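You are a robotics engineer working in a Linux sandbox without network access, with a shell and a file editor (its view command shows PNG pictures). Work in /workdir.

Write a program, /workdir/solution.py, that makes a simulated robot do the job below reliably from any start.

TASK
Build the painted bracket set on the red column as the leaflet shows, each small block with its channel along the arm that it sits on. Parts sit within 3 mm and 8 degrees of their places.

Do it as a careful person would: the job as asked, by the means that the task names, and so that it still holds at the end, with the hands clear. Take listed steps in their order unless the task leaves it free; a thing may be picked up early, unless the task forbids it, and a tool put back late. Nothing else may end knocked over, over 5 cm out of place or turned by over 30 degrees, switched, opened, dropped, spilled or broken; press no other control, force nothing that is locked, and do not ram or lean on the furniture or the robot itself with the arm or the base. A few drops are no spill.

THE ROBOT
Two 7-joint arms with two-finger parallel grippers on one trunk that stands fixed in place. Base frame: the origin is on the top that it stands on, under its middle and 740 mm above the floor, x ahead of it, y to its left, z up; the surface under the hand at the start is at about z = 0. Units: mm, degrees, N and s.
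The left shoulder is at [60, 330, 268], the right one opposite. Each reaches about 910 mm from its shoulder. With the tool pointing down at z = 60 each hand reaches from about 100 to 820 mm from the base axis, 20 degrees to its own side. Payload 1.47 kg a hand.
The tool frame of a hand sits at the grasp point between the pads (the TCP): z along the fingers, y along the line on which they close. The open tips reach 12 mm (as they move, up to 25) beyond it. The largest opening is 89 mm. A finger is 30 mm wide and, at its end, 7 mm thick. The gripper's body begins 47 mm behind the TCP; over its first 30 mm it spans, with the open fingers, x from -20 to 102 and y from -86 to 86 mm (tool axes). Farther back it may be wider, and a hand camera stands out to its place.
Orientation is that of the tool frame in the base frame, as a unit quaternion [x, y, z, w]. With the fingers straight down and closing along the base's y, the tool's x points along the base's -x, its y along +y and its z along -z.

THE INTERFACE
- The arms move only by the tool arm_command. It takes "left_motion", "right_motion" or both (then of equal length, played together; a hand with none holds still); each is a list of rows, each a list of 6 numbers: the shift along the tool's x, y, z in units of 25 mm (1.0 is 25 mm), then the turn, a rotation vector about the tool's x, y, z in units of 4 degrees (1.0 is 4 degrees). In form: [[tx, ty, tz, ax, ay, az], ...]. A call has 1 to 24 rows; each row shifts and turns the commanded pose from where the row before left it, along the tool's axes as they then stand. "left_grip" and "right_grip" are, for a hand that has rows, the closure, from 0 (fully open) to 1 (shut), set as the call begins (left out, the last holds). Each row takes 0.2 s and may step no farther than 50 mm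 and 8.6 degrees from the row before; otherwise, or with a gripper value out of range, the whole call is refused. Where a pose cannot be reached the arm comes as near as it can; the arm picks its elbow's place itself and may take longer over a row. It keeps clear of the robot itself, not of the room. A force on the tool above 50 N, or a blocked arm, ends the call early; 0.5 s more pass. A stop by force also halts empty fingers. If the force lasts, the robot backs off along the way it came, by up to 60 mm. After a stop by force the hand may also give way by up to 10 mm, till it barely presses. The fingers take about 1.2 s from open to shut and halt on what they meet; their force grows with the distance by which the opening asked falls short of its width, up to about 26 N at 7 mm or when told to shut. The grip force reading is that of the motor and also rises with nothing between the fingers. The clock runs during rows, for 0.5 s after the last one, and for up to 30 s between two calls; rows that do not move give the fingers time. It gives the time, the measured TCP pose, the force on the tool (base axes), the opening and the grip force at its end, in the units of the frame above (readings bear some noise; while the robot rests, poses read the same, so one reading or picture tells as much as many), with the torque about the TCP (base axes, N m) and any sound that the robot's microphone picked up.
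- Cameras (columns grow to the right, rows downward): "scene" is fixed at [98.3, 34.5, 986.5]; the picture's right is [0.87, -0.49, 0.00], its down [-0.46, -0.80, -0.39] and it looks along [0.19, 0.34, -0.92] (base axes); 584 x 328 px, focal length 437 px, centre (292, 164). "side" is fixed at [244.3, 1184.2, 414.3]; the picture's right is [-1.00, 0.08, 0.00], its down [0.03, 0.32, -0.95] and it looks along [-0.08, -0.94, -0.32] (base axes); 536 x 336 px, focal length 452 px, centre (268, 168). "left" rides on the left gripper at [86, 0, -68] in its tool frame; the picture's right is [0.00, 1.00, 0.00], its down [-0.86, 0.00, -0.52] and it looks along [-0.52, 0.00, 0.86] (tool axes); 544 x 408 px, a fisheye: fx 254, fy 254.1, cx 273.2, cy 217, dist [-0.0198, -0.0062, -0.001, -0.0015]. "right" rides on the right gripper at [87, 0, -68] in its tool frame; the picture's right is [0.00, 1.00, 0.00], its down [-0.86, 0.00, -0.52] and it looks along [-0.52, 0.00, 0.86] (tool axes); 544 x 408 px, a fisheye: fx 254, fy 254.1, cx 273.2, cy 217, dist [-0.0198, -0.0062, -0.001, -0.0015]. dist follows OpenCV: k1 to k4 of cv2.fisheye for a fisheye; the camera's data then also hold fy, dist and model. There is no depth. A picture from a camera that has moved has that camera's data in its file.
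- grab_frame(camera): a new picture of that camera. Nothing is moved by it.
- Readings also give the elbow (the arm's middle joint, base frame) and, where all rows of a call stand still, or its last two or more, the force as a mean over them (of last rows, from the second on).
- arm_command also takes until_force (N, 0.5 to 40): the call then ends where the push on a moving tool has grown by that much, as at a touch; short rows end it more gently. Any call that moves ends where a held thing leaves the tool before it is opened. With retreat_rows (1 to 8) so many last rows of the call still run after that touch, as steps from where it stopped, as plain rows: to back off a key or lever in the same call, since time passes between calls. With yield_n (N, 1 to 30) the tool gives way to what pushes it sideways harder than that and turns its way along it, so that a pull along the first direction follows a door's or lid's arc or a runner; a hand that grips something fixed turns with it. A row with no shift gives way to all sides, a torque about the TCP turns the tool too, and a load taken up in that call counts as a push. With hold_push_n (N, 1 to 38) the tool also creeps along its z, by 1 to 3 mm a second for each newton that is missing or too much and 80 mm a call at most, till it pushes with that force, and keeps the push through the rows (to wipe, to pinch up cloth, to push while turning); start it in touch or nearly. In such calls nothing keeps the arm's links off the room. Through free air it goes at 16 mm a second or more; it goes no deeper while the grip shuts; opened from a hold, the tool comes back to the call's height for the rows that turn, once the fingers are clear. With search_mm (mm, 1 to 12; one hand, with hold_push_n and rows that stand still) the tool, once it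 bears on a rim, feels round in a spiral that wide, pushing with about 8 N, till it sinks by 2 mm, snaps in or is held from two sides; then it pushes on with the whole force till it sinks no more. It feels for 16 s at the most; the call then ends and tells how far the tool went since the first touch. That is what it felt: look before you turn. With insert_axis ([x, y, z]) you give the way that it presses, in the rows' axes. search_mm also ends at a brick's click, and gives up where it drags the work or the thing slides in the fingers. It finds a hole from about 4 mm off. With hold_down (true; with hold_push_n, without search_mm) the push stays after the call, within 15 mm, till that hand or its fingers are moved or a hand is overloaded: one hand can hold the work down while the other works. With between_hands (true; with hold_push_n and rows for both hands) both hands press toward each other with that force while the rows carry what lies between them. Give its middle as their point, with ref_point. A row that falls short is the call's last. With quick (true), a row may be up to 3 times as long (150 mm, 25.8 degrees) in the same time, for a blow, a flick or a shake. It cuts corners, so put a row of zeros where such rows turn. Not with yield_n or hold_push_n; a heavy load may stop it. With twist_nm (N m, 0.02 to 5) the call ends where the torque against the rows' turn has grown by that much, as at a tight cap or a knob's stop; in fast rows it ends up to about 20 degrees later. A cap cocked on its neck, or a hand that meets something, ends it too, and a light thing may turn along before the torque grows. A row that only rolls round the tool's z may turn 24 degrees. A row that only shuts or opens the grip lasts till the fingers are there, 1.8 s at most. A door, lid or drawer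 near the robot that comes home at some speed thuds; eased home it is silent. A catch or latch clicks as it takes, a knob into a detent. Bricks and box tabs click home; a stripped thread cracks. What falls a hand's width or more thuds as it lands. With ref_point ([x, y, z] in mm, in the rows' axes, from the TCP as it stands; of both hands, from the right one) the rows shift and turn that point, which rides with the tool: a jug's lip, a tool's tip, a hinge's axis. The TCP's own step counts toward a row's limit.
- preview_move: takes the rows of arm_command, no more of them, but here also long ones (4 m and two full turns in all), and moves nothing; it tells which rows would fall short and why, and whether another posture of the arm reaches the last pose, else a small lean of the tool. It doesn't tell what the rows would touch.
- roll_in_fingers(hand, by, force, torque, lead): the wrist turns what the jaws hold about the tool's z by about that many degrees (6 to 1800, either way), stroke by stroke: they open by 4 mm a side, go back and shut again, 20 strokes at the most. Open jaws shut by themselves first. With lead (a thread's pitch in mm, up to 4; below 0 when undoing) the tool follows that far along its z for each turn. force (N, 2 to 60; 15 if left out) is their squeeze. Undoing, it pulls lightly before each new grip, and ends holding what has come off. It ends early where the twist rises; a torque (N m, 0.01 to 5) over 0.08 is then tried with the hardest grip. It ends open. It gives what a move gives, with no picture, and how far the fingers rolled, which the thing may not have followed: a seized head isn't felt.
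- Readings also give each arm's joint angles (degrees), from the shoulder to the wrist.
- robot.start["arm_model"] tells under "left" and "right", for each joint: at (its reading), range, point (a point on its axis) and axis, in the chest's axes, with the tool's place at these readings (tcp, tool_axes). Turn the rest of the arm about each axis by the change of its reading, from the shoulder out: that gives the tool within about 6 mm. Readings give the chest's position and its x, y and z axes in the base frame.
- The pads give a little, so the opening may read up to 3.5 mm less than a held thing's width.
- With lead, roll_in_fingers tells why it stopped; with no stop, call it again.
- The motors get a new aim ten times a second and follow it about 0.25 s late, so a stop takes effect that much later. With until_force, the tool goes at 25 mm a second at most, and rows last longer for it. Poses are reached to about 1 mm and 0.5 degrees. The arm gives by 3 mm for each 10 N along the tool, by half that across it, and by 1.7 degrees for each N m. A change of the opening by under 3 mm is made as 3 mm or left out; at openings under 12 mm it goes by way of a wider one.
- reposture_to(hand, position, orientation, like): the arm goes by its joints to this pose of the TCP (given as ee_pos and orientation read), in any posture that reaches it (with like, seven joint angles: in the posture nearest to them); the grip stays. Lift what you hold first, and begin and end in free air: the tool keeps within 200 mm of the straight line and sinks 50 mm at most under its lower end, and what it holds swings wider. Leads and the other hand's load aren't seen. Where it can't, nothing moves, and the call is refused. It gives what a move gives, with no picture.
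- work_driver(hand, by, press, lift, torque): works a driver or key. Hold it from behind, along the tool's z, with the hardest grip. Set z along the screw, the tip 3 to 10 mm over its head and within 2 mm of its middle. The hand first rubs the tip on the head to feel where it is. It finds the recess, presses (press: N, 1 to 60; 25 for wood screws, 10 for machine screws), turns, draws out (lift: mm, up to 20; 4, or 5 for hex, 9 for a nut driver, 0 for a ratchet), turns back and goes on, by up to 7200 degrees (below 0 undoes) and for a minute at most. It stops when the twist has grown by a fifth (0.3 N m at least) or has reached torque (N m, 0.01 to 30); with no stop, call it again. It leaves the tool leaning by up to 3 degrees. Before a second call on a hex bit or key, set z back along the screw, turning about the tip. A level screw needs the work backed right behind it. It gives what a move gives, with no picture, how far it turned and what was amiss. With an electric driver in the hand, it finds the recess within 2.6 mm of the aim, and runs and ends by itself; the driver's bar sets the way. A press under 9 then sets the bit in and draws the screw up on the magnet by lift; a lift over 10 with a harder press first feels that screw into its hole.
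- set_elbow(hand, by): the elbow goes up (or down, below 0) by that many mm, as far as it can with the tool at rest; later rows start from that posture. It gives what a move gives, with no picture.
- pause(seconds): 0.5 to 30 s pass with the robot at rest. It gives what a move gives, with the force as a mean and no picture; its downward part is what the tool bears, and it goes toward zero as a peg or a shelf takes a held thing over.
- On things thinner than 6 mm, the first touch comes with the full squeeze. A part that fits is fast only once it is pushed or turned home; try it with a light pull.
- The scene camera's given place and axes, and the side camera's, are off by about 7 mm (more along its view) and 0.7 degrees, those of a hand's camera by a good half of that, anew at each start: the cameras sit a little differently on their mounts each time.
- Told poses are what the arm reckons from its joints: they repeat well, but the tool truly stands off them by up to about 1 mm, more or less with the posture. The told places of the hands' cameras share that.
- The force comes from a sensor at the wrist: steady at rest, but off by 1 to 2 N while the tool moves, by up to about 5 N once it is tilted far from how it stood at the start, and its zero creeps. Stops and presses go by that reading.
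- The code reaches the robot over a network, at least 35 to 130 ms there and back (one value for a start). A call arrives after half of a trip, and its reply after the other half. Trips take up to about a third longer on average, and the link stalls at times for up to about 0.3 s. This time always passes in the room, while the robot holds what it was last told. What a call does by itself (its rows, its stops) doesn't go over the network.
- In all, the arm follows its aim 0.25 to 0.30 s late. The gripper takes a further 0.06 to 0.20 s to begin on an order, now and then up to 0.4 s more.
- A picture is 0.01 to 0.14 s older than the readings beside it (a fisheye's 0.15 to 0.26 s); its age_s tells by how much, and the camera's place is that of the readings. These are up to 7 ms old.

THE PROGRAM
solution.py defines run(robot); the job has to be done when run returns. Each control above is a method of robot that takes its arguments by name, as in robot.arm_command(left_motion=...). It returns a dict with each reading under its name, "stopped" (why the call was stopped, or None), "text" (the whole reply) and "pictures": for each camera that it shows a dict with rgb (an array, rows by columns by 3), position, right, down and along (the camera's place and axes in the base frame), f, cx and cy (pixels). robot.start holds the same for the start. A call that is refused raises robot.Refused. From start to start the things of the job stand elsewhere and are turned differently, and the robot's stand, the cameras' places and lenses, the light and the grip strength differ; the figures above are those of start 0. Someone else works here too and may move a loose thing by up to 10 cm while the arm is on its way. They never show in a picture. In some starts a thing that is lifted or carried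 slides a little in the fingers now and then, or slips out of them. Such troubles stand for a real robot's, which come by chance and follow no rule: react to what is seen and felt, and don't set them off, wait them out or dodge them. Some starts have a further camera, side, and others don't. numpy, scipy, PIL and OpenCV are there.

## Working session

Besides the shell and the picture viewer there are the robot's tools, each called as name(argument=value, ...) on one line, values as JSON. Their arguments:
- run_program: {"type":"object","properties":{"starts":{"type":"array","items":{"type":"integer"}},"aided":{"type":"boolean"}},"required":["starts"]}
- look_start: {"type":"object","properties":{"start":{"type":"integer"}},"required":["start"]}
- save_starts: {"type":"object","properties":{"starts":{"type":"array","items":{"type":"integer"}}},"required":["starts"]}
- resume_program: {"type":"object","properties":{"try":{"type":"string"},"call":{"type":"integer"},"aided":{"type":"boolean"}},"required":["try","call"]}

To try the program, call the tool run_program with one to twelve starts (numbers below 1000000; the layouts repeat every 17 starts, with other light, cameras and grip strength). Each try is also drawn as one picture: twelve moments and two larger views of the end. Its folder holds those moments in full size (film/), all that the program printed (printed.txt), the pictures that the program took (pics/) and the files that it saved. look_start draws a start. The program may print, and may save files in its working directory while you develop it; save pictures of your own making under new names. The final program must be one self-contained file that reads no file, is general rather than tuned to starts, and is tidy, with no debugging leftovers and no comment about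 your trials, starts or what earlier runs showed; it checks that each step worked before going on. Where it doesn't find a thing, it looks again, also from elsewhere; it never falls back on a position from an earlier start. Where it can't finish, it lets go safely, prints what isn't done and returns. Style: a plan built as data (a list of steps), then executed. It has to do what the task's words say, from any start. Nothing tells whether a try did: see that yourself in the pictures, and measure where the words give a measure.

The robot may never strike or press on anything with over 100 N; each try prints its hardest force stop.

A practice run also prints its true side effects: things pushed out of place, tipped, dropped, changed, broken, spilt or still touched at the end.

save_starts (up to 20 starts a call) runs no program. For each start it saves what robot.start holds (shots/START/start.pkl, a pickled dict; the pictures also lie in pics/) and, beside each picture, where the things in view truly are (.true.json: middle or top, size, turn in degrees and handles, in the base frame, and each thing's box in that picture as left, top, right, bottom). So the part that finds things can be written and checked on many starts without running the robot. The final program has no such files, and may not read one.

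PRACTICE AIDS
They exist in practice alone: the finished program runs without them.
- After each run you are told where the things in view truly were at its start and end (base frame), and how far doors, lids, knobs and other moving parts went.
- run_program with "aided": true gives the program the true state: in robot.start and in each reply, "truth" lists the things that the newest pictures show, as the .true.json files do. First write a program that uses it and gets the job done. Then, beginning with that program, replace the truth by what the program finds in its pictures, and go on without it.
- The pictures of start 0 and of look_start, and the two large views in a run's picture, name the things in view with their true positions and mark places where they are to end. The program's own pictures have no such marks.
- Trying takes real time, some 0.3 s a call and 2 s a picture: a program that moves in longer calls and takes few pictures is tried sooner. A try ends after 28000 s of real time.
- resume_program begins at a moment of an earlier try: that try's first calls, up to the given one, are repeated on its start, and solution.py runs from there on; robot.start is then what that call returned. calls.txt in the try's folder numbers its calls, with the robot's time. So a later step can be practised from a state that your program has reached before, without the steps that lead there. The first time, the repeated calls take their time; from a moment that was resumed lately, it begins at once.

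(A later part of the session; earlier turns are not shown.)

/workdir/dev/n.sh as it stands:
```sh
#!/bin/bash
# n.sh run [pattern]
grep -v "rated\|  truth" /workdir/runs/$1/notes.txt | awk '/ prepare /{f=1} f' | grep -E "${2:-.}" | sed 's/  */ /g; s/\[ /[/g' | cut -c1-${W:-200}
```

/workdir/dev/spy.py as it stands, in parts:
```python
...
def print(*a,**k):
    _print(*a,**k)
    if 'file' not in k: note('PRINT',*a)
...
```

run_program(starts=[68,69,70,71,72,73,74,75,76,77,78,79], aided=true)

```text
start 68: the program ran to its end; ended at 1061 s after 849 calls; force stops 0; side effects: none; picture: runs/024_start68/film.png
truly, at the start (base frame, mm): column plinth middle [328.0, 400.0, 69.0], turned -90.0 degrees; large cap block middle [395.0, 194.0, 18.0], turned -87.0 degrees; short green arm middle [453.0, 441.0, 17.0], turned -69.0 degrees; short blue arm middle [390.0, 550.0, 17.0], turned 95.0 degrees; small block middle [395.0, 256.0, 11.0], turned -81.0 degrees; small block middle [166.0, 129.0, 11.0], turned -93.0 degrees; small block middle [293.0, 259.0, 11.0], turned 43.0 degrees; small block middle [222.0, 112.0, 11.0], turned -45.0 degrees; long green arm middle [136.0, 506.0, 23.0], turned 61.0 degrees; long blue arm middle [168.0, 644.0, 23.0], turned 175.0 degrees; small block middle [192.0, 333.0, 11.0], turned 178.0 degrees; small block middle [320.0, 191.0, 11.0], turned 45.0 degrees; small block middle [289.0, 103.0, 11.0], turned 100.0 degrees; small block middle [469.0, 161.0, 11.0], turned 6.0 degrees; marble slab middle [338.0, -85.0, 89.0], turned -90.0 degrees; carved bracket middle [244.0, -25.0, 46.0], turned 180.0 degrees
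truly, at the end (base frame, mm): column plinth middle [328.0, 400.0, 69.0], turned -90.0 degrees; large cap block middle [328.0, 400.0, 143.0], turned -90.0 degrees; short green arm middle [328.0, 400.0, 163.0], turned -90.0 degrees; short blue arm middle [328.0, 400.0, 163.0], turned 180.0 degrees; small block middle [329.0, 350.0, 183.0], turned -90.0 degrees; small block middle [419.0, 400.0, 221.0], turned -180.0 degrees; small block middle [329.0, 450.0, 183.0], turned -90.0 degrees; small block middle [239.0, 400.0, 221.0], turned -1.0 degrees; long green arm middle [329.0, 401.0, 195.0], turned 90.0 degrees; long blue arm middle [329.0, 401.0, 195.0], turned 180.0 degrees; small block middle [279.0, 400.0, 183.0], turned 180.0 degrees; small block middle [379.0, 400.0, 183.0], turned 180.0 degrees; small block middle [329.0, 310.0, 221.0], turned -90.0 degrees; small block middle [328.0, 490.0, 221.0], turned -90.0 degrees; grooved post middle [225.0, -533.0, 9.0], turned 87.0 degrees; grooved post middle [286.0, -533.0, 9.0], turned 93.0 degrees
Setback at the lower block 2: the small block is no longer in its place
The bracket set is built.
calls 850 pictures 110 cpu 107

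start 69: the program ran to its end; ended at 952 s after 789 calls; force stops 0; side effects: none; picture: runs/024_start69/film.png
truly, at the start (base frame, mm): column plinth middle [324.0, 486.0, 69.0], turned -93.0 degrees; large cap block middle [355.0, 337.0, 18.0], turned 56.0 degrees; short green arm middle [209.0, 447.0, 17.0], turned 76.0 degrees; short blue arm middle [442.0, 679.0, 17.0], turned 43.0 degrees; small block middle [432.0, 532.0, 11.0], turned -112.0 degrees; small block middle [378.0, 255.0, 11.0], turned 123.0 degrees; small block middle [124.0, 463.0, 11.0], turned 155.0 degrees; small block middle [119.0, 178.0, 11.0], turned 122.0 degrees; long green arm middle [135.0, 628.0, 23.0], turned 138.0 degrees; long blue arm middle [331.0, 776.0, 23.0], turned -97.0 degrees; small block middle [430.0, 370.0, 11.0], turned 106.0 degrees; small block middle [143.0, 252.0, 11.0], turned 77.0 degrees; small block middle [376.0, 197.0, 11.0], turned -94.0 degrees; small block middle [474.0, 199.0, 11.0], turned 2.0 degrees; marble slab middle [338.0, 15.0, 89.0], turned -90.0 degrees; carved bracket middle [244.0, 35.0, 46.0], turned 180.0 degrees
truly, at the end (base frame, mm): column plinth middle [324.0, 486.0, 69.0], turned -93.0 degrees; large cap block middle [324.0, 486.0, 143.0], turned -2.0 degrees; short green arm middle [324.0, 486.0, 163.0], turned 88.0 degrees; short blue arm middle [324.0, 486.0, 163.0], turned 178.0 degrees; small block middle [326.0, 536.0, 183.0], turned 88.0 degrees; small block middle [374.0, 484.0, 183.0], turned 178.0 degrees; small block middle [274.0, 488.0, 183.0], turned 178.0 degrees; small block middle [414.0, 482.0, 221.0], turned -2.0 degrees; long green arm middle [324.0, 486.0, 195.0], turned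 88.0 degrees; long blue arm middle [324.0, 486.0, 195.0], turned -2.0 degrees; small block middle [322.0, 436.0, 183.0], turned 88.0 degrees; small block middle [320.0, 396.0, 221.0], turned 88.0 degrees; small block middle [328.0, 576.0, 221.0], turned 88.0 degrees; small block middle [234.0, 489.0, 221.0], turned -2.0 degrees; grooved post middle [225.0, -433.0, 9.0], turned 87.0 degrees
The bracket set is built.
calls 790 pictures 99 cpu 66

start 70: the program ran to its end; ended at 1100 s after 847 calls; force stops 0; side effects: none; picture: runs/024_start70/film.png
truly, at the start (base frame, mm): column plinth middle [324.0, 66.0, 69.0], turned -15.0 degrees; large cap block middle [153.0, -139.0, 18.0], turned -4.0 degrees; short green arm middle [377.0, 291.0, 17.0], turned -90.0 degrees; short blue arm middle [203.0, 154.0, 17.0], turned -92.0 degrees; small block middle [210.0, 34.0, 11.0], turned -80.0 degrees; small block middle [473.0, 128.0, 11.0], turned 10.0 degrees; small block middle [440.0, 14.0, 11.0], turned -74.0 degrees; small block middle [114.0, 158.0, 11.0], turned -177.0 degrees; long green arm middle [235.0, 357.0, 23.0], turned 90.0 degrees; long blue arm middle [511.0, 418.0, 23.0], turned 26.0 degrees; small block middle [354.0, -218.0, 11.0], turned 144.0 degrees; small block middle [121.0, 32.0, 11.0], turned 160.0 degrees; small block middle [317.0, 231.0, 11.0], turned -177.0 degrees; small block middle [472.0, -108.0, 11.0], turned -173.0 degrees; leaflet middle [607.0, 104.0, 133.0], turned -91.0 degrees; marble slab middle [338.0, -385.0, 89.0], turned -90.0 degrees
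truly, at the end (base frame, mm): column plinth middle [324.0, 66.0, 69.0], turned -15.0 degrees; large cap block middle [324.0, 65.0, 143.0], turned -104.0 degrees; short green arm middle [324.0, 65.0, 163.0], turned 76.0 degrees; short blue arm middle [324.0, 65.0, 163.0], turned -14.0 degrees; small block middle [336.0, 114.0, 183.0], turned -103.0 degrees; small block middle [275.0, 77.0, 183.0], turned -14.0 degrees; small block middle [312.0, 17.0, 183.0], turned -104.0 degrees; small block middle [236.0, 86.0, 221.0], turned 167.0 degrees; long green arm middle [324.0, 65.0, 195.0], turned 76.0 degrees; long blue arm middle [324.0, 65.0, 195.0], turned -14.0 degrees; small block middle [412.0, 44.0, 222.0], turned 166.0 degrees; small block middle [345.0, 152.0, 221.0], turned 76.0 degrees; small block middle [372.0, 53.0, 183.0], turned 166.0 degrees; small block middle [303.0, -23.0, 221.0], turned 76.0 degrees; screen stand middle [288.0, -620.0, 14.0], turned -90.0 degrees; carved bracket middle [244.0, -445.0, 46.0], turned 180.0 degrees
The bracket set is built.
calls 848 pictures 101 cpu 77

start 71: the program ran to its end; ended at 1598 s after 1198 calls; force stops 0; side effects: none; picture: runs/024_start71/film.png
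truly, at the start (base frame, mm): column plinth middle [408.0, -78.0, 69.0], turned -168.0 degrees; large cap block middle [254.0, 19.0, 18.0], turned 57.0 degrees; short green arm middle [164.0, 179.0, 17.0], turned 106.0 degrees; short blue arm middle [418.0, 179.0, 17.0], turned 73.0 degrees; small block middle [155.0, 69.0, 11.0], turned -111.0 degrees; small block middle [304.0, -340.0, 11.0], turned -169.0 degrees; small block middle [262.0, -82.0, 11.0], turned 110.0 degrees; small block middle [245.0, -173.0, 11.0], turned -59.0 degrees; long green arm middle [271.0, 210.0, 23.0], turned 74.0 degrees; long blue arm middle [353.0, 203.0, 23.0], turned -89.0 degrees; small block middle [203.0, -73.0, 11.0], turned 39.0 degrees; small block middle [339.0, -247.0, 11.0], turned 64.0 degrees; small block middle [107.0, -11.0, 11.0], turned 145.0 degrees; small block middle [444.0, -235.0, 11.0], turned 19.0 degrees; leaflet middle [612.0, 1.0, 133.0], turned -90.0 degrees; marble slab middle [338.0, -485.0, 89.0], turned -90.0 degrees
truly, at the end (base frame, mm): column plinth middle [408.0, -78.0, 69.0], turned -168.0 degrees; large cap block middle [408.0, -78.0, 143.0], turned 12.0 degrees; short green arm middle [408.0, -78.0, 163.0], turned 102.0 degrees; short blue arm middle [408.0, -79.0, 163.0], turned 12.0 degrees; small block middle [319.0, -98.0, 221.0], turned -168.0 degrees; small block middle [427.0, -167.0, 221.0], turned 102.0 degrees; small block middle [397.0, -30.0, 183.0], turned 102.0 degrees; small block middle [457.0, -68.0, 183.0], turned -168.0 degrees; long green arm middle [407.0, -79.0, 195.0], turned 102.0 degrees; long blue arm middle [407.0, -79.0, 195.0], turned -168.0 degrees; small block middle [389.0, 9.0, 222.0], turned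 102.0 degrees; small block middle [359.0, -89.0, 183.0], turned -168.0 degrees; small block middle [495.0, -61.0, 221.0], turned 12.0 degrees; small block middle [418.0, -128.0, 183.0], turned -78.0 degrees; carved bracket middle [244.0, -545.0, 46.0], turned -180.0 degrees; carved bracket middle [244.0, -505.0, 46.0], turned -180.0 degrees
Setback at the short green arm: the right arm did not arrive: stopped in row 3 (right hand): the held thing left the tool; the commanded pose is now the measured one
Setback at the long blue arm: the long blue arm does not go in
The bracket set is built.
calls 1199 pictures 129 cpu 120

start 72: the program ran to its end; ended at 1165 s after 886 calls; force stops 0; side effects: none; picture: runs/024_start72/film.png
truly, at the start (base frame, mm): column plinth middle [377.0, 55.0, 69.0], turned -177.0 degrees; large cap block middle [299.0, 189.0, 18.0], turned 17.0 degrees; short green arm middle [175.0, 125.0, 17.0], turned -145.0 degrees; short blue arm middle [382.0, 247.0, 17.0], turned 87.0 degrees; small block middle [460.0, -85.0, 11.0], turned 10.0 degrees; small block middle [456.0, -237.0, 11.0], turned 162.0 degrees; small block middle [267.0, -24.0, 11.0], turned -149.0 degrees; small block middle [86.0, -52.0, 11.0], turned 39.0 degrees; long green arm middle [235.0, 366.0, 23.0], turned -127.0 degrees; long blue arm middle [480.0, 213.0, 23.0], turned 93.0 degrees; small block middle [334.0, -68.0, 11.0], turned 124.0 degrees; small block middle [363.0, -126.0, 11.0], turned -67.0 degrees; small block middle [304.0, -197.0, 11.0], turned -48.0 degrees; small block middle [128.0, 43.0, 11.0], turned -101.0 degrees; leaflet middle [613.0, 27.0, 133.0], turned -91.0 degrees; marble slab middle [338.0, -385.0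, 89.0], turned -90.0 degrees
truly, at the end (base frame, mm): column plinth middle [377.0, 55.0, 69.0], turned -177.0 degrees; large cap block middle [377.0, 55.0, 143.0], turned 3.0 degrees; short green arm middle [377.0, 55.0, 163.0], turned -87.0 degrees; short blue arm middle [377.0, 55.0, 163.0], turned -177.0 degrees; small block middle [326.0, 52.0, 183.0], turned 3.0 degrees; small block middle [286.0, 50.0, 222.0], turned -177.0 degrees; small block middle [379.0, 5.0, 183.0], turned 93.0 degrees; small block middle [466.0, 59.0, 221.0], turned 3.0 degrees; long green arm middle [376.0, 55.0, 195.0], turned -87.0 degrees; long blue arm middle [376.0, 55.0, 195.0], turned -177.0 degrees; small block middle [374.0, 104.0, 183.0], turned 93.0 degrees; small block middle [426.0, 57.0, 183.0], turned -177.0 degrees; small block middle [381.0, -35.0, 222.0], turned -87.0 degrees; small block middle [372.0, 145.0, 221.0], turned -87.0 degrees; screen stand middle [288.0, -620.0, 14.0], turned -90.0 degrees; carved bracket middle [244.0, -445.0, 46.0], turned -180.0 degrees
Setback at the upper block 1: the small block is no longer in its place
The bracket set is built.
calls 887 pictures 112 cpu 104

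start 73: the program ran to its end; ended at 1011 s after 801 calls; force stops 0; side effects: none; picture: runs/024_start73/film.png
truly, at the start (base frame, mm): column plinth middle [364.0, 198.0, 69.0], turned 7.0 degrees; large cap block middle [285.0, 3.0, 18.0], turned 0.0 degrees; short green arm middle [311.0, 467.0, 17.0], turned -82.0 degrees; short blue arm middle [427.0, 374.0, 17.0], turned -90.0 degrees; small block middle [297.0, -122.0, 11.0], turned 148.0 degrees; small block middle [122.0, 175.0, 11.0], turned -104.0 degrees; small block middle [504.0, -149.0, 11.0], turned -42.0 degrees; small block middle [147.0, -126.0, 11.0], turned -144.0 degrees; long green arm middle [178.0, 455.0, 23.0], turned -36.0 degrees; long blue arm middle [376.0, 440.0, 23.0], turned -92.0 degrees; small block middle [202.0, 133.0, 11.0], turned 145.0 degrees; small block middle [134.0, 20.0, 11.0], turned 67.0 degrees; small block middle [277.0, 67.0, 11.0], turned -115.0 degrees; small block middle [416.0, -23.0, 11.0], turned -119.0 degrees; leaflet middle [576.0, 171.0, 133.0], turned -95.0 degrees; marble slab middle [338.0, -285.0, 89.0], turned -90.0 degrees
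truly, at the end (base frame, mm): column plinth middle [364.0, 198.0, 69.0], turned 7.0 degrees; large cap block middle [364.0, 198.0, 143.0], turned 7.0 degrees; short green arm middle [364.0, 199.0, 163.0], turned -83.0 degrees; short blue arm middle [364.0, 198.0, 163.0], turned -173.0 degrees; small block middle [375.0, 109.0, 221.0], turned -83.0 degrees; small block middle [413.0, 205.0, 183.0], turned -172.0 degrees; small block middle [275.0, 187.0, 222.0], turned 7.0 degrees; small block middle [453.0, 210.0, 221.0], turned -173.0 degrees; long green arm middle [364.0, 198.0, 195.0], turned -83.0 degrees; long blue arm middle [364.0, 198.0, 195.0], turned -173.0 degrees; small block middle [370.0, 149.0, 183.0], turned 97.0 degrees; small block middle [353.0, 288.0, 221.0], turned 97.0 degrees; small block middle [358.0, 248.0, 183.0], turned -83.0 degrees; small block middle [315.0, 192.0, 183.0], turned -173.0 degrees; grooved post middle [225.0, -733.0, 9.0], turned 87.0 degrees; grooved post middle [286.0, -733.0, 9.0], turned 93.0 degrees
The bracket set is built.
calls 802 pictures 99 cpu 75

start 74: the program ran to its end; ended at 1176 s after 873 calls; force stops 0; side effects: none; picture: runs/024_start74/film.png
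truly, at the start (base frame, mm): column plinth middle [232.0, 16.0, 69.0], turned 13.0 degrees; large cap block middle [420.0, -188.0, 18.0], turned -179.0 degrees; short green arm middle [263.0, 249.0, 17.0], turned 86.0 degrees; short blue arm middle [554.0, 225.0, 17.0], turned -132.0 degrees; small block middle [458.0, 15.0, 11.0], turned -51.0 degrees; small block middle [225.0, -276.0, 11.0], turned 0.0 degrees; small block middle [241.0, -140.0, 11.0], turned -166.0 degrees; small block middle [411.0, -260.0, 11.0], turned -68.0 degrees; long green arm middle [89.0, 148.0, 23.0], turned -84.0 degrees; long blue arm middle [356.0, 168.0, 23.0], turned 102.0 degrees; small block middle [470.0, -321.0, 11.0], turned 65.0 degrees; small block middle [336.0, -101.0, 11.0], turned -117.0 degrees; small block middle [432.0, -101.0, 11.0], turned -85.0 degrees; small block middle [341.0, -229.0, 11.0], turned -58.0 degrees; leaflet middle [620.0, -71.0, 133.0], turned -91.0 degrees; marble slab middle [338.0, -485.0, 89.0], turned -90.0 degrees
truly, at the end (base frame, mm): column plinth middle [232.0, 16.0, 69.0], turned 13.0 degrees; large cap block middle [232.0, 16.0, 143.0], turned -167.0 degrees; short green arm middle [232.0, 16.0, 163.0], turned -77.0 degrees; short blue arm middle [232.0, 16.0, 163.0], turned -167.0 degrees; small block middle [183.0, 5.0, 183.0], turned 13.0 degrees; small block middle [253.0, -71.0, 221.0], turned -77.0 degrees; small block middle [221.0, 65.0, 183.0], turned -77.0 degrees; small block middle [145.0, -5.0, 221.0], turned 14.0 degrees; long green arm middle [232.0, 17.0, 195.0], turned -77.0 degrees; long blue arm middle [232.0, 16.0, 195.0], turned 13.0 degrees; small block middle [320.0, 37.0, 221.0], turned 13.0 degrees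; small block middle [244.0, -32.0, 183.0], turned -77.0 degrees; small block middle [280.0, 28.0, 183.0], turned -167.0 degrees; small block middle [212.0, 104.0, 221.0], turned -77.0 degrees; carved bracket middle [244.0, -545.0, 46.0], turned -180.0 degrees; carved bracket middle [244.0, -505.0, 46.0], turned -180.0 degrees
Setback at the lower block 2: the small block is no longer in its place
The bracket set is built.
calls 874 pictures 110 cpu 97

start 75: the program ran to its end; ended at 1362 s after 1013 calls; force stops 0; side effects: none; picture: runs/024_start75/film.png
truly, at the start (base frame, mm): column plinth middle [322.0, 501.0, 69.0], turned -107.0 degrees; large cap block middle [505.0, 279.0, 18.0], turned 147.0 degrees; short green arm middle [250.0, 679.0, 17.0], turned 104.0 degrees; short blue arm middle [464.0, 626.0, 17.0], turned -92.0 degrees; small block middle [101.0, 483.0, 11.0], turned 71.0 degrees; small block middle [325.0, 293.0, 11.0], turned 27.0 degrees; small block middle [155.0, 279.0, 11.0], turned 148.0 degrees; small block middle [159.0, 375.0, 11.0], turned 145.0 degrees; long green arm middle [84.0, 645.0, 23.0], turned -123.0 degrees; long blue arm middle [385.0, 703.0, 23.0], turned -106.0 degrees; small block middle [263.0, 371.0, 11.0], turned 2.0 degrees; small block middle [194.0, 556.0, 11.0], turned 9.0 degrees; small block middle [406.0, 221.0, 11.0], turned 159.0 degrees; small block middle [287.0, 157.0, 11.0], turned -40.0 degrees; marble slab middle [338.0, 15.0, 89.0], turned -90.0 degrees; carved panel middle [292.0, 15.0, 25.0], turned -90.0 degrees
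truly, at the end (base frame, mm): column plinth middle [322.0, 501.0, 69.0], turned -107.0 degrees; large cap block middle [323.0, 500.0, 143.0], turned 163.0 degrees; short green arm middle [323.0, 501.0, 163.0], turned 72.0 degrees; short blue arm middle [323.0, 501.0, 163.0], turned -18.0 degrees; small block middle [349.0, 587.0, 221.0], turned -107.0 degrees; small block middle [370.0, 486.0, 183.0], turned -17.0 degrees; small block middle [296.0, 415.0, 221.0], turned -107.0 degrees; small block middle [338.0, 549.0, 183.0], turned 73.0 degrees; long green arm middle [323.0, 501.0, 195.0], turned -107.0 degrees; long blue arm middle [322.0, 501.0, 195.0], turned 163.0 degrees; small block middle [308.0, 453.0, 183.0], turned 73.0 degrees; small block middle [275.0, 516.0, 183.0], turned -17.0 degrees; small block middle [236.0, 528.0, 222.0], turned -17.0 degrees; small block middle [408.0, 474.0, 221.0], turned -17.0 degrees; grooved post middle [225.0, -433.0, 9.0], turned 87.0 degrees
Setback at the lower block 2: the left arm did not arrive: stopped in row 3 (left hand): the held thing left the tool; the commanded pose is now the measured one
Setback at the long green arm: the left arm did not arrive: stopped (left hand): the held thing left the tool; the commanded pose is now the measured one
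The bracket set is built.
calls 1014 pictures 130 cpu 134

start 76: the program ran to its end; ended at 1049 s after 813 calls; force stops 0; side effects: none; picture: runs/024_start76/film.png
truly, at the start (base frame, mm): column plinth middle [382.0, 7.0, 69.0], turned -82.0 degrees; large cap block middle [502.0, -322.0, 18.0], turned 150.0 degrees; short green arm middle [186.0, 221.0, 17.0], turned 122.0 degrees; short blue arm middle [428.0, 171.0, 17.0], turned 6.0 degrees; small block middle [322.0, -260.0, 11.0], turned 174.0 degrees; small block middle [215.0, -15.0, 11.0], turned -68.0 degrees; small block middle [268.0, -74.0, 11.0], turned 99.0 degrees; small block middle [410.0, -248.0, 11.0], turned -155.0 degrees; long green arm middle [255.0, 283.0, 23.0], turned -89.0 degrees; long blue arm middle [325.0, 256.0, 23.0], turned 95.0 degrees; small block middle [141.0, -56.0, 11.0], turned 77.0 degrees; small block middle [375.0, -182.0, 11.0], turned 13.0 degrees; small block middle [291.0, -177.0, 11.0], turned -33.0 degrees; small block middle [294.0, -354.0, 11.0], turned 168.0 degrees; leaflet middle [602.0, 0.0, 133.0], turned -90.0 degrees; marble slab middle [338.0, -485.0, 89.0], turned -90.0 degrees
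truly, at the end (base frame, mm): column plinth middle [382.0, 7.0, 69.0], turned -82.0 degrees; large cap block middle [382.0, 8.0, 143.0], turned -172.0 degrees; short green arm middle [382.0, 8.0, 163.0], turned 98.0 degrees; short blue arm middle [382.0, 8.0, 163.0], turned 8.0 degrees; small block middle [293.0, -4.0, 222.0], turned -172.0 degrees; small block middle [389.0, -41.0, 183.0], turned -82.0 degrees; small block middle [375.0, 58.0, 183.0], turned 98.0 degrees; small block middle [394.0, -80.0, 221.0], turned 98.0 degrees; long green arm middle [382.0, 9.0, 195.0], turned -82.0 degrees; long blue arm middle [382.0, 8.0, 195.0], turned 8.0 degrees; small block middle [371.0, 98.0, 221.0], turned -83.0 degrees; small block middle [332.0, 2.0, 183.0], turned 7.0 degrees; small block middle [431.0, 15.0, 183.0], turned -172.0 degrees; small block middle [471.0, 20.0, 221.0], turned -172.0 degrees; carved bracket middle [244.0, -545.0, 46.0], turned -180.0 degrees; carved bracket middle [244.0, -505.0, 46.0], turned -180.0 degrees
The bracket set is built.
calls 814 pictures 99 cpu 86

start 77: the program ran to its end; ended at 1236 s after 938 calls; force stops 0; side effects: none; picture: runs/024_start77/film.png
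truly, at the start (base frame, mm): column plinth middle [317.0, -26.0, 69.0], turned -90.0 degrees; large cap block middle [452.0, -105.0, 18.0], turned -4.0 degrees; short green arm middle [212.0, 180.0, 17.0], turned -82.0 degrees; short blue arm middle [451.0, 81.0, 17.0], turned 69.0 degrees; small block middle [421.0, -25.0, 11.0], turned 149.0 degrees; small block middle [571.0, -242.0, 11.0], turned -132.0 degrees; small block middle [198.0, -181.0, 11.0], turned 53.0 degrees; small block middle [159.0, -62.0, 11.0], turned 120.0 degrees; long green arm middle [301.0, 197.0, 23.0], turned -87.0 degrees; long blue arm middle [361.0, 176.0, 23.0], turned -98.0 degrees; small block middle [500.0, -250.0, 11.0], turned 66.0 degrees; small block middle [422.0, -234.0, 11.0], turned -135.0 degrees; small block middle [343.0, -194.0, 11.0], turned 45.0 degrees; small block middle [266.0, -329.0, 11.0], turned 145.0 degrees; marble slab middle [338.0, -485.0, 89.0], turned -90.0 degrees; carved bracket middle [244.0, -425.0, 46.0], turned -180.0 degrees
truly, at the end (base frame, mm): column plinth middle [317.0, -26.0, 69.0], turned -90.0 degrees; large cap block middle [317.0, -26.0, 143.0], turned 0.0 degrees; short green arm middle [317.0, -26.0, 163.0], turned -90.0 degrees; short blue arm middle [317.0, -27.0, 163.0], turned 180.0 degrees; small block middle [266.0, -27.0, 183.0], turned 180.0 degrees; small block middle [407.0, -27.0, 221.0], turned 180.0 degrees; small block middle [367.0, -27.0, 183.0], turned 180.0 degrees; small block middle [317.0, 23.0, 183.0], turned 90.0 degrees; long green arm middle [316.0, -27.0, 195.0], turned -90.0 degrees; long blue arm middle [316.0, -27.0, 195.0], turned 0.0 degrees; small block middle [316.0, -117.0, 221.0],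 turned -90.0 degrees; small block middle [317.0, 63.0, 221.0], turned 90.0 degrees; small block middle [316.0, -77.0, 183.0], turned -90.0 degrees; small block middle [227.0, -27.0, 221.0], turned -179.0 degrees; carved bracket middle [244.0, -545.0, 46.0], turned -180.0 degrees; carved bracket middle [244.0, -505.0, 46.0], turned -180.0 degrees
The bracket set is built.
calls 939 pictures 113 cpu 116

start 78: the program ran to its end; ended at 1310 s after 985 calls; force stops 0; side effects: none; picture: runs/024_start78/film.png
truly, at the start (base frame, mm): column plinth middle [277.0, -17.0, 69.0], turned 101.0 degrees; large cap block middle [221.0, -199.0, 18.0], turned -170.0 degrees; short green arm middle [442.0, -12.0, 17.0], turned -39.0 degrees; short blue arm middle [457.0, 194.0, 17.0], turned -122.0 degrees; small block middle [278.0, -284.0, 11.0], turned -42.0 degrees; small block middle [94.0, 39.0, 11.0], turned -123.0 degrees; small block middle [110.0, -118.0, 11.0], turned 116.0 degrees; small block middle [110.0, -20.0, 11.0], turned 63.0 degrees; long green arm middle [191.0, 154.0, 23.0], turned -7.0 degrees; long blue arm middle [358.0, 184.0, 23.0], turned -103.0 degrees; small block middle [320.0, -340.0, 11.0], turned -93.0 degrees; small block middle [484.0, -133.0, 11.0], turned 86.0 degrees; small block middle [342.0, -161.0, 11.0], turned 56.0 degrees; small block middle [468.0, -207.0, 11.0], turned -119.0 degrees; leaflet middle [626.0, -23.0, 133.0], turned -90.0 degrees; marble slab middle [338.0, -485.0, 89.0], turned -90.0 degrees
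truly, at the end (base frame, mm): column plinth middle [277.0, -17.0, 69.0], turned 101.0 degrees; large cap block middle [278.0, -17.0, 143.0], turned -80.0 degrees; short green arm middle [278.0, -17.0, 163.0], turned 100.0 degrees; short blue arm middle [278.0, -17.0, 163.0], turned -170.0 degrees; small block middle [294.0, -105.0, 221.0], turned -80.0 degrees; small block middle [229.0, -26.0, 183.0], turned -170.0 degrees; small block middle [327.0, -8.0, 183.0], turned -170.0 degrees; small block middle [287.0, -66.0, 183.0], turned -80.0 degrees; long green arm middle [278.0, -17.0, 195.0], turned -80.0 degrees; long blue arm middle [278.0, -17.0, 195.0], turned -170.0 degrees; small block middle [367.0, -2.0, 221.0], turned 10.0 degrees; small block middle [262.0, 72.0, 221.0], turned -80.0 degrees; small block middle [269.0, 32.0, 183.0], turned -80.0 degrees; small block middle [190.0, -32.0, 221.0], turned 10.0 degrees; carved bracket middle [244.0, -545.0, 46.0], turned 180.0 degrees; carved bracket middle [244.0, -505.0, 46.0], turned 180.0 degrees
Setback at the upper block 4: the left arm did not arrive: stopped (left hand): the held thing left the tool; the commanded pose is now the measured one
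The bracket set is built.
calls 986 pictures 118 cpu 115

start 79: the program ran to its end; ended at 1510 s after 1137 calls; force stops 0; side effects: none; picture: runs/024_start79/film.png
truly, at the start (base frame, mm): column plinth middle [282.0, 394.0, 69.0], turned -94.0 degrees; large cap block middle [383.0, 256.0, 18.0], turned -102.0 degrees; short green arm middle [153.0, 632.0, 17.0], turned 145.0 degrees; short blue arm middle [418.0, 647.0, 17.0], turned -81.0 degrees; small block middle [432.0, 397.0, 11.0], turned -99.0 degrees; small block middle [109.0, 428.0, 11.0], turned -83.0 degrees; small block middle [410.0, 71.0, 11.0], turned 97.0 degrees; small block middle [410.0, 160.0, 11.0], turned -38.0 degrees; long green arm middle [174.0, 529.0, 23.0], turned 15.0 degrees; long blue arm middle [331.0, 634.0, 23.0], turned -100.0 degrees; small block middle [107.0, 196.0, 11.0], turned -92.0 degrees; small block middle [232.0, 198.0, 11.0], turned -67.0 degrees; small block middle [466.0, 273.0, 11.0], turned 43.0 degrees; small block middle [166.0, 216.0, 11.0], turned -111.0 degrees; marble slab middle [338.0, -85.0, 89.0], turned -90.0 degrees; carved bracket middle [244.0, -25.0, 46.0], turned 180.0 degrees
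truly, at the end (base frame, mm): column plinth middle [282.0, 394.0, 69.0], turned -94.0 degrees; large cap block middle [282.0, 394.0, 143.0], turned -94.0 degrees; short green arm middle [282.0, 394.0, 163.0], turned -94.0 degrees; short blue arm middle [282.0, 394.0, 163.0], turned 176.0 degrees; small block middle [285.0, 445.0, 183.0], turned -94.0 degrees; small block middle [279.0, 345.0, 183.0], turned -94.0 degrees; small block middle [371.0, 390.0, 221.0], turned 177.0 degrees; small block middle [191.0, 400.0, 221.0], turned -4.0 degrees; long green arm middle [282.0, 395.0, 195.0], turned -94.0 degrees; long blue arm middle [281.0, 395.0, 195.0], turned 177.0 degrees; small block middle [276.0, 305.0, 221.0], turned 86.0 degrees; small block middle [232.0, 398.0, 183.0], turned -3.0 degrees; small block middle [287.0, 485.0, 221.0], turned -93.0 degrees; small block middle [332.0, 391.0, 183.0], turned 177.0 degrees; grooved post middle [225.0, -533.0, 9.0], turned 87.0 degrees; grooved post middle [286.0, -533.0, 9.0], turned 93.0 degrees
Setback at the short blue arm: the left arm did not arrive: stopped in row 3 (left hand): the held thing left the tool; the commanded pose is now the measured one
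Setback at the lower block 1: the small block is no longer in its place
Setback at the long green arm: the left arm did not arrive: stopped in row 3 (left hand): the held thing left the tool; the commanded pose is now the measured one
The bracket set is built.
calls 1138 pictures 140 cpu 150
```

```bash
cd /workdir && cp -r src dev/src_ctx6 && W=190 dev/n.sh 024_start71 'PRINT|lump|true near|rescue|meeting|UNKNOWN|text|untwist|=====.*long blue|handover' | head -50; echo; W=170 dev/n.sh 024_start71 | awk '/===== long blue/{f=1} f' | awk '/===== upper/{exit} {print}' | grep -v "confirm" | head -70
```

```text
[200 t291] text arm_command [stopped in row 3 (right hand): the held thing left the tool; the commanded pose is now the measured one]
[200 t291] PRINT Setback at the short green arm: the right arm did not arrive: stopped in row 3 (right hand): the held thing left the tool; the commanded pose is now the measured one
[257 t362] lump green [140.96 150.33 13.89] 49.00 0.83 [short green arm [139.72 148.45 8.56] 89.97 -0.50 False]
[257 t362] true near short green arm [140.00 150.00 9.00] 112.00 90
[257 t362] ===== rescue short green arm right 15.20 [139.72 148.45 8.56] 89.97 90.00 [465.6 78.61 28.39 0.03 0.05 -146.7 ]
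[272 t399] meeting 1.10 [305.92 10.26 341.13] [401.97 57.47 353.37 43.22 -0. 92.53] [445.26 -48.68 351.77 47.55 15.28 9.95]
[670 t889] ===== long blue arm left 0.00 True [353.31 201.38 -0.27] [333.06 -28.05 47.73 0.07 0. -61.08]
[833 t1136] PRINT Setback at the long blue arm: the long blue arm does not go in
[886 t1203] ===== long blue arm left 0.50 True [282.5 -114.25 -1.49] [522.01 -64.78 46.52 0.01 -0.02 -25.69]
[1198 t1598] PRINT The bracket set is built.

[670 t889] ===== long blue arm left 0.00 True [353.31 201.38 -0.27] [333.06 -28.05 47.73 0.07 0. -61.08]
[688 t915] gripped 18.20 [-0.18 -0.06 -0.4 0.12 0.09 -0.02]
[699 t925] hold 0.80 0.80 steady [-0.8 -0.05 0. 0.04 0. 0.08]
[699 t925] true held [-0.08 0.35 -0.61] tilt 1 mine 0.16
[699 t925] column 0.83 [1.65 -0.14 -1.84 -0. -0.02 0.68]
[699 t925] guides [0. 0. 0.86]
[713 t949] down [0 0] [0.57 0.29 7. 0.09 -0.22 -0.04] [0.90 0.10 3.20] True
[723 t967] down [-1.20 0] [1.47 0.49 6.7 0.53 -0.06 -0.04] [0.80 -0.10 3.80] True
[732 t982] down [1.20 0] [-1.23 -0.21 31.2 0.3 0.03 -0.04] [0.80 -0.20 2.80] True
[738 t993] down [0 1.10] [0.57 -1.51 13.7 -0.34 -0.49 -0.04] [0.80 0.10 4.90] True
[750 t1013] down [0 -1.10] [0.57 0.69 6.2 -0.15 -0.13 0.07] [0.70 0.30 2.90] True
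[758 t1021] hold 0.53 0.82 SLID [-2.83 0.1 0.32 0.03 -1.71 -0.29]
[758 t1021] true held [1.59 -0.08 4.09] tilt 2 mine 1.36
[758 t1021] column 0.71 [0.09 -0.28 0.2 -0.02 0.02 0.86]
[758 t1021] guides [0. 0. 0.84]
[767 t1037] down [0 0] [0.93 -0.4 30.16 0.11 -0.09 0.36] [0.80 -0.10 2.60] True
[773 t1047] down [-2.40 0] [2.63 0.4 17.16 -0.02 0.01 -0.1 ] [0.60 0.10 2.80] True
[780 t1059] down [2.40 0] [-2.37 -0.7 33.86 0.03 -0.44 0.12] [0.70 0.50 3.90] True
[788 t1070] down [-1.20 1.10] [1.73 -0.5 33.66 -0.22 -0.24 0.13] [0.70 0.20 3.00] True
[797 t1083] down [-1.20 -1.10] [1.33 1.6 33.96 -0.02 0.01 -0.33] [0.70 0.40 2.80] True
[804 t1093] down [1.20 1.10] [-0.47 -1.6 33.36 -0.09 -0.34 0.25] [1.00 1.00 5.10] True
[811 t1104] down [1.20 -1.10] [-0.47 0.4 32.86 -0.19 -0.58 0.01] [1.10 0.50 5.10] True
[824 t1122] down [-3.60 0] [3.63 0.8 22.16 -0.21 -0.35 0.01] [0.80 -0.10 3.10] True
[831 t1134] down [3.60 0] [-2.87 -0.8 32.96 -0.13 0. 0.14] [0.80 0.10 3.00] True
[833 t1136] PRINT Setback at the long blue arm: the long blue arm does not go in
[886 t1203] column 0.66 [-1.65 -0.53 -0.57 -0.04 0.03 -0.22]
[886 t1203] after long green arm 0.76 0.76 1.00 [-0.55 -0.74 0.55 -0.12 0.25 0.32] to column [-0.6 0.72 0.27 0.24 -0.16 -0.72]
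[886 t1203] after lower block 4 0.94 0.94 1.00 [0.7 -0.41 0.24 0.16 0.15 -0.76] to column [-0.45 1.22 0.24 -0.42 -0.08 -1.02]
[886 t1203] after lower block 3 0.92 0.92 1.00 [-0.13 0.71 0.09 -0.19 -0.3 -0.48] to column [-0.03 -0.72 0.09 0.01 0.28 -0.74]
[886 t1203] ===== long blue arm left 0.50 True [282.5 -114.25 -1.49] [522.01 -64.78 46.52 0.01 -0.02 -25.69]
[905 t1234] gripped 18.20 [-0.18 0.14 -0.2 0.07 0.07 -0.06]
[916 t1245] hold 0.75 0.75 steady [-0.8 -0.23 -0.02 -0.04 0.04 0.13]
[916 t1245] true held [0.43 -0.16 -0.9 ] tilt 0 mine 0.15
[916 t1245] column 0.76 [1.29 0.96 0.62 -0.01 0.01 0.2 ]
[916 t1245] guides [0. 0. 0.85]
[932 t1272] down [0 0] [0.15 -0.02 -0.51 0.04 -0.11 -0.16] [0.30 0.10 3.10] True
[942 t1280] after long blue arm 0.93 0.93 1.00 [-0.31 0.14 0.18 0.19 0.18 -0.23] to column [0.35 0.12 0.18 -0.46 -0.09 -0.78]
```

```bash
cd /workdir && for s in 75 78 79 68; do echo "--- $s"; W=170 dev/n.sh 024_start$s 'PRINT|lump|true near|rescue|meeting|UNKNOWN|untwist|handover|SLID|uncover' | head -30; done
```

```text
--- 75
[189 t284] hold 0.23 0.79 SLID [-5.41 0.56 0.98 0.07 0.32 -0.01]
[334 t467] hold 0.31 0.75 SLID [-1.35 0.08 -1.7 -0.01 -4.66 0.03]
[370 t510] PRINT Setback at the lower block 2: the left arm did not arrive: stopped in row 3 (left hand): the held thing left the tool; the commanded pose is now the meas
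[427 t583] lump gold [264.32 370.46 12.81] 45.00 0.95 [small block [265.2 370.41 10.16] 0.01 -0.34 True]
[427 t583] true near small block [266.00 371.00 11.00] 1.00 0
[582 t795] PRINT Setback at the long green arm: the left arm did not arrive: stopped (left hand): the held thing left the tool; the commanded pose is now the measured one
[639 t866] lump green [172.04 478.1 15.11] 61.00 0.90 [long green arm [173.68 468.92 8.48] 89.90 -1.80 False]
[639 t866] true near long green arm [173.00 470.00 9.00] -64.00 90
[639 t866] ===== rescue long green arm left 18.30 [173.68 468.92 8.48] 89.90 90.00 [160.87 27.74 29.71 -0.11 -34.29 88.62]
[654 t902] meeting 1.10 [312.35 -7.13 347.41] [385.47 -44.33 362.63 -53.15 -24.97 -92.65] [353.1 48.29 365.2 -39.32 -0. 11.71]
[1013 t1362] PRINT The bracket set is built.
--- 78
[153 t218] hold 0.54 0.83 SLID [0.51 0.06 1.4 -0.08 -0.18 0.12]
[792 t1036] PRINT Setback at the upper block 4: the left arm did not arrive: stopped (left hand): the held thing left the tool; the commanded pose is now the measured one
[851 t1110] lump gold [470.06 -88.36 12.81] 53.00 0.91 [small block [469.3 -86.98 9.49] 178.76 -1.44 False]
[851 t1110] true near small block [471.00 -87.00 11.00] 172.00 180
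[851 t1110] ===== rescue small block right 21.10 [469.3 -86.98 9.49] 178.76 120.00 [470.74 31.16 29.06 1.13 15.53 140.73]
[911 t1204] lump gold [433.39 -113.26 11.14] 53.00 0.91 [small block [433.14 -113.78 10.15] 0.00 -0.35 True]
[911 t1204] true near small block [435.00 -113.00 11.00] -90.00 0
[985 t1310] PRINT The bracket set is built.
--- 79
[222 t313] PRINT Setback at the short blue arm: the left arm did not arrive: stopped in row 3 (left hand): the held thing left the tool; the commanded pose is now the mea
[279 t382] lump blue [392.86 633.89 10.47] 41.00 0.84 [short blue arm [391.78 630.63 9.55] 90.52 0.29 False]
[279 t382] true near short blue arm [392.00 631.00 9.00] -77.00 90
[279 t382] ===== rescue short blue arm left 15.00 [391.78 630.63 9.55] 90.52 90.00 [438.85 39.15 29.37 -0.52 0.15 -116.56]
[294 t416] meeting 0.50 [294.08 109.74 161.13] [342.69 -39.66 173.37 43.22 -0. 9.66] [491.22 67.72 171.77 47.55 15.28 73.55]
[410 t572] PRINT Setback at the lower block 1: the small block is no longer in its place
[466 t643] lump gold [390.99 308.08 12.97] 41.00 0.93 [small block [392.13 307.77 10.42] 0.00 -0.08 True]
[466 t643] true near small block [392.00 308.00 11.00] -96.00 0
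[577 t786] hold 0.60 0.78 SLID [-1.99 0.11 2.29 0.02 -2.39 -0.03]
[727 t972] PRINT Setback at the long green arm: the left arm did not arrive: stopped in row 3 (left hand): the held thing left the tool; the commanded pose is now the mea
[784 t1044] lump green [170.56 529.81 20.08] 57.00 0.90 [long green arm [173.38 530.27 22.31] 0.12 -0.26 True]
[784 t1044] true near long green arm [174.00 530.00 23.00] 15.00 0
[805 t1084] hold 0.29 0.80 SLID [-0.15 -0.15 3.17 -0.03 -0.05 -0.01]
[1137 t1510] PRINT The bracket set is built.
--- 68
[343 t444] PRINT Setback at the lower block 2: the small block is no longer in its place
[399 t514] lump gold [168.17 427.73 13.58] 53.00 0.93 [small block [167.15 427.22 10.23] 0.00 -0.28 True]
[399 t514] true near small block [167.00 427.00 11.00] -136.00 0
[516 t669] hold 0.53 0.76 SLID [-1.13 0.09 -1.87 0. -4.92 0.01]
[561 t720] hold 0.35 0.91 SLID [0.04 -0.05 2.8 0.03 -0.37 0.02]
[849 t1061] PRINT The bracket set is built.
```

```bash
cd /workdir && cat > dev/stat.py <<'EOF'
import sys,re,glob,collections
R=collections.defaultdict(list)
for d in sorted(sum((glob.glob(f'/workdir/runs/{a}*') for a in sys.argv[1:]),[])):
    step=None; cur=None
    for l in open(d+'/notes.txt'):
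        t=l.split('] ',1)[1] if '] ' in l else l
        m=re.match(r'===== (cap block|\w+ \w+ arm|\w+ block \d) (left|right)',t)
        if m: step=m.group(1); cur=dict(run=d.split('start')[1],downs=[],guides=[],after=None,col=[]); R[re.sub(r' \d','',step)].append(cur)
        elif t.startswith('====='): cur=None
        elif cur is not None:
            nums=[float(x) for x in re.findall(r'-?\d+\.?\d*(?:e-?\d+)?',t)]
            if t.startswith('down'): cur['downs'].append(round(nums[4],1))
            if t.startswith('guides'): cur['guides'].append(nums)
            if t.startswith('column'): cur['col'].append(nums)
            if t.startswith('after') and cur['after'] is None: cur['after']=nums[-15:]
for k,v in R.items():
    v=[c for c in v if c['downs']]
    print(k,len(v),'first',sum(len(c['downs'])==1 for c in v),'retries',[(c['run'],c['downs']) for c in v if len(c['downs'])>1])
    import numpy as np
    A=np.array([c['after'] for c in v if c['after'] and len(c['after'])==15])
    print('    min agree',A[:,1].min(),'max err',np.abs(A[:,3:9]).max(0).round(1),'rms',np.sqrt((A[:,3:9]**2).mean(0)).round(2), 'guides min', np.array([c['guides'][0] for c in v]).min(0), 'med',np.median([c['guides'][0] for c in v],0),'col min',min(x[0] for c in v for x in c['col']))
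EOF
python3 dev/stat.py 024
```

```text
cap block 12 first 12 retries []
    min agree 0.83 max err [0.4 0.7 1.  0.9 0.4 0.4] rms [0.28 0.4  0.63 0.33 0.22 0.16] guides min [0.85] med [0.885] col min 0.86
short green arm 12 first 11 retries [('70', [3.5, 3.6, 7.1, 16.5, 3.5, 0.4])]
    min agree 0.8 max err [0.6 0.7 1.7 0.4 0.5 0.3] rms [0.29 0.33 0.67 0.23 0.25 0.2 ] guides min [0.89] med [0.925] col min 0.87
short blue arm 12 first 11 retries [('68', [14.3, 2.4])]
    min agree 0.87 max err [0.8 0.6 1.5 0.3 0.5 0.4] rms [0.32 0.25 0.61 0.18 0.25 0.17] guides min [0.83 0.81] med [0.945 0.89 ] col min 0.83
lower block 48 first 41 retries [('71', [4.7, -1.2]), ('74', [5.1, -1.4]), ('76', [5.4, 0.1]), ('76', [4.3, -1.5]), ('77', [5.2, -0.5]), ('78', [5.0, 0.0]), ('79', [4.6, 4.4, 4.4, 5.6, 4.4, 4.7, -1.7])]
    min agree 0.77 max err [1.6 2.2 1.3 3.  1.8 0.6] rms [0.49 0.51 0.64 0.65 0.47 0.25] guides min [0.67] med [0.895] col min 0.74
long green arm 12 first 12 retries []
    min agree 0.79 max err [0.7 1.  1.5 0.5 0.6 0.3] rms [0.43 0.42 0.75 0.26 0.25 0.15] guides min [0. 0.] med [0.53 0.67] col min 0.77
long blue arm 13 first 10 retries [('71', [7.0, 6.7, 31.2, 13.7, 6.2, 30.2, 17.2, 33.9, 33.7, 34.0, 33.4, 32.9, 22.2, 33.0]), ('77', [24.2, 0.1]), ('79', [7.4, 8.0, 25.0, 7.4, 13.2, -0.4])]
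    min agree 0.76 max err [0.9 0.8 1.7 0.4 0.6 0.4] rms [0.42 0.34 0.8  0.18 0.22 0.24] guides min [0.  0.  0.8] med [0.   0.9  0.91] col min 0.66
upper block 48 first 39 retries [('68', [4.8, 5.6, -0.4]), ('69', [3.6, -1.0]), ('69', [4.6, -1.5]), ('71', [5.0, -1.6]), ('71', [3.8, -1.0]), ('71', [5.2, -1.2]), ('77', [3.1, -2.1]), ('78', [3.6, -1.4]), ('78', [3.2, -1.4])]
    min agree 0.74 max err [1.5 1.4 1.6 1.5 3.4 0.6] rms [0.52 0.58 0.71 0.48 0.69 0.25] guides min [0.53] med [0.875] col min 0.63
```

```bash
cd /workdir && W=170 dev/n.sh 024_start70 | awk '/===== short green/{f=1} f' | awk '/===== short blue/{exit} {print}' | grep -v "confirm" | head -30; echo; W=170 dev/n.sh 024_start79 | awk '/^\[5[5-9][0-9] |^\[6[0-9][0-9] /' | grep -v "confirm" | head -40;  echo; W=170 dev/n.sh 024_start79 | awk '/===== long blue/{f=1} f' | awk '/===== upper/{exit} {print}' | grep -v "confirm" | head -30
```

```text
[178 t261] ===== short green arm left 0.20 True [376.87 292.23 0.16] [319.02 -6.8 41.66 -0. 0.01 -83.07]
[191 t279] gripped 18.00 [-0.45 -0.06 -0.37 -0. 0.15 0.09]
[202 t289] hold 0.72 0.72 steady [0.16 0.55 -0.01 0.06 -0.01 -0.02]
[202 t289] true held [0.48 -0.61 0.23] tilt 1 mine 0.18
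[202 t289] column 0.90 [-0.11 -0. -0.09 0.05 -0.02 -0.04]
[202 t289] guides [0.95]
[211 t305] down [0 0] [0.21 -0.33 3.5 0. -0.06 0.14] [-1.50 1.30 4.70] True
[220 t318] down [-1.20 0] [0.51 0.67 3.6 0. -0.06 0.14] [-1.20 0.70 5.10] True
[226 t327] down [1.20 0] [0.11 -1.43 7.1 0.25 -0.01 0.14] [-1.00 1.50 4.20] True
[233 t336] down [0 1.10] [0.51 -0.33 16.5 0. -0.06 0.14] [-2.60 1.60 6.70] True
[244 t351] down [0 -1.10] [-0.79 0.07 3.5 0. -0.06 0.14] [-1.10 1.20 4.50] True
[255 t364] hold 0.42 0.82 SLID [0.14 -0.71 3.46 -0.09 -0.02 0.02]
[255 t364] true held [0.17 -0.43 -0.03] tilt 0 mine 0.07
[255 t364] column 0.91 [-0.02 0.27 -0.36 0.01 -0.03 0.12]
[255 t364] guides [0.92]
[266 t382] down [0 0] [-0.08 -0.41 0.43 -0.05 -0.02 -0.25] [-1.00 0.50 4.00] True
[276 t391] after short green arm 0.90 0.90 0.79333496 [-0.02 -0.1 0.64 0.15 0.16 -0.27] to column [-0.1 -0.01 0.88 0.21 0.04 -0.27]

[553 t759] after lower block 2 0.89 0.89 1.00 [0.03 0.57 0.6 -0.3 -0.42 0.23] to column [0.68 -0.44 1.23 -0.39 0.44 0.23]
[553 t759] ===== lower block 3 left 2.70 True [232.28 198.71 0.63] [221.02 -37.92 31.28 0.03 12.02 -29.58]
[566 t776] gripped 29.90 [-0.5 0.63 -0.11 0.05 0.08 0.1 ]
[577 t786] hold 0.60 0.78 SLID [-1.99 0.11 2.29 0.02 -2.39 -0.03]
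[577 t786] true held [1.73 0.35 -0.76] tilt 0 mine 2.37
[577 t786] column 0.89 [-0.02 -0.32 0.43 -0.01 0.02 -0.05]
[577 t786] guides [0.96]
[585 t799] down [0 0] [0.25 0.37 4.6 -0.16 0.41 -0.02] [-0.90 -0.10 3.10] True
[594 t810] down [-1.20 0] [-0.85 0.67 4.4 -0.04 0.41 -0.03] [-1.00 0.20 2.40] True
[603 t822] down [1.20 0] [0.95 0.17 4.4 -0.16 0.41 -0.02] [-1.00 0.10 3.00] True
[613 t835] down [0 1.10] [-0.35 1.07 5.6 -0.05 0.3 -0.03] [-1.00 0.20 2.10] True
[624 t849] down [0 -1.10] [-0.95 -0.73 4.4 -0.04 0.41 -0.03] [-2.10 0.20 4.10] True
[632 t856] hold 0.81 0.81 steady [-0.11 0.08 0.02 0.02 0.02 -0.1 ]
[632 t856] true held [1.9 -0.01 -0.55] tilt 2 mine 0.05
[632 t856] column 0.88 [-0.13 -0.15 0.09 0.02 -0. 0.1 ]
[632 t856] guides [0.94]
[643 t872] down [0 0] [-0.5 0.15 4.72 0.11 0.38 -0.05] [-3.20 0.70 4.20] True
[657 t891] down [-2.40 0] [-2.4 0.65 -1.68 -0.02 0.04 -0.15] [-0.50 0.00 3.20] True
[667 t899] after lower block 3 0.70 0.84 1.00 [0.57 0.26 0.45 -0.3 0.33 -0.03] to column [-0.98 -0.32 0.73 0.5 -0.34 -0.03]
[667 t899] ===== lower block 4 left 4.50 True [164.68 215.92 0.26] [162.39 -46.06 32.03 0. 20.05 24.92]
[680 t914] gripped 29.90 [0.38 0.18 0.67 -0.11 -0.02 0.11]
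[691 t927] hold 0.97 0.97 steady [-0.04 0.65 0.01 0.1 -0. -0.04]
[691 t927] true held [-0.04 -0.61 0.79] tilt 0 mine 0.16
[691 t927] column 0.85 [-0.44 -0.15 0.12 0.02 -0.04 -0.07]
[691 t927] guides [0.89]

[831 t1116] ===== long blue arm left 0.70 True [330.95 634.8 -0.02] [384.41 46.18 47.95 0.02 0.06 -146.29]
[844 t1134] gripped 18.00 [0.03 0.53 -0.04 -0.17 -0.08 -0.1 ]
[855 t1146] hold 0.90 0.90 steady [-0.32 0.51 -0. 0.05 -0.01 0. ]
[855 t1146] true held [-0.28 -0.07 -0.4 ] tilt 0 mine 0.18
[855 t1146] column 0.94 [0.12 -0.33 0.12 0. -0.02 0.15]
[855 t1146] guides [0. 0.9 0.93]
[863 t1160] down [0 0] [0.67 0.64 7.37 -0.06 -0.17 -0.2 ] [0.90 0.00 2.90] True
[874 t1178] down [-1.20 0] [-0.93 0.34 7.97 -0.06 -0.29 -0.31] [1.30 0.50 2.80] True
[880 t1190] down [1.20 0] [1.47 0.64 24.97 -0.04 0.4 -0.31] [0.20 -0.40 2.80] True
[889 t1205] down [0 1.10] [1.37 1.34 7.37 0.05 -0.18 0.26] [0.70 -0.40 3.60] True
[895 t1218] down [0 -1.10] [0.57 -1.16 13.17 -0.05 0.06 0.26] [0.10 -0.50 3.00] True
[906 t1232] hold 0.81 0.81 steady [0.22 -0.08 0. -0.01 -0. -0.07]
[906 t1232] true held [0.04 -0.18 -0.45] tilt 0 mine 0.18
[906 t1232] column 0.86 [-0.84 0.42 0.7 -0.1 -0.06 0.07]
[906 t1232] guides [0.9 0. 0.71]
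[920 t1256] down [0 0] [0.43 0.09 -0.42 0.06 -0.06 -0.26] [-0.90 -0.70 4.30] True
[930 t1264] after long blue arm 0.92 0.92 1.00 [-0.07 0.22 -0.16 0.13 -0.13 -0.34] to column [-0.08 -0.3 0.5 -0.09 0.02 -0.44]
```

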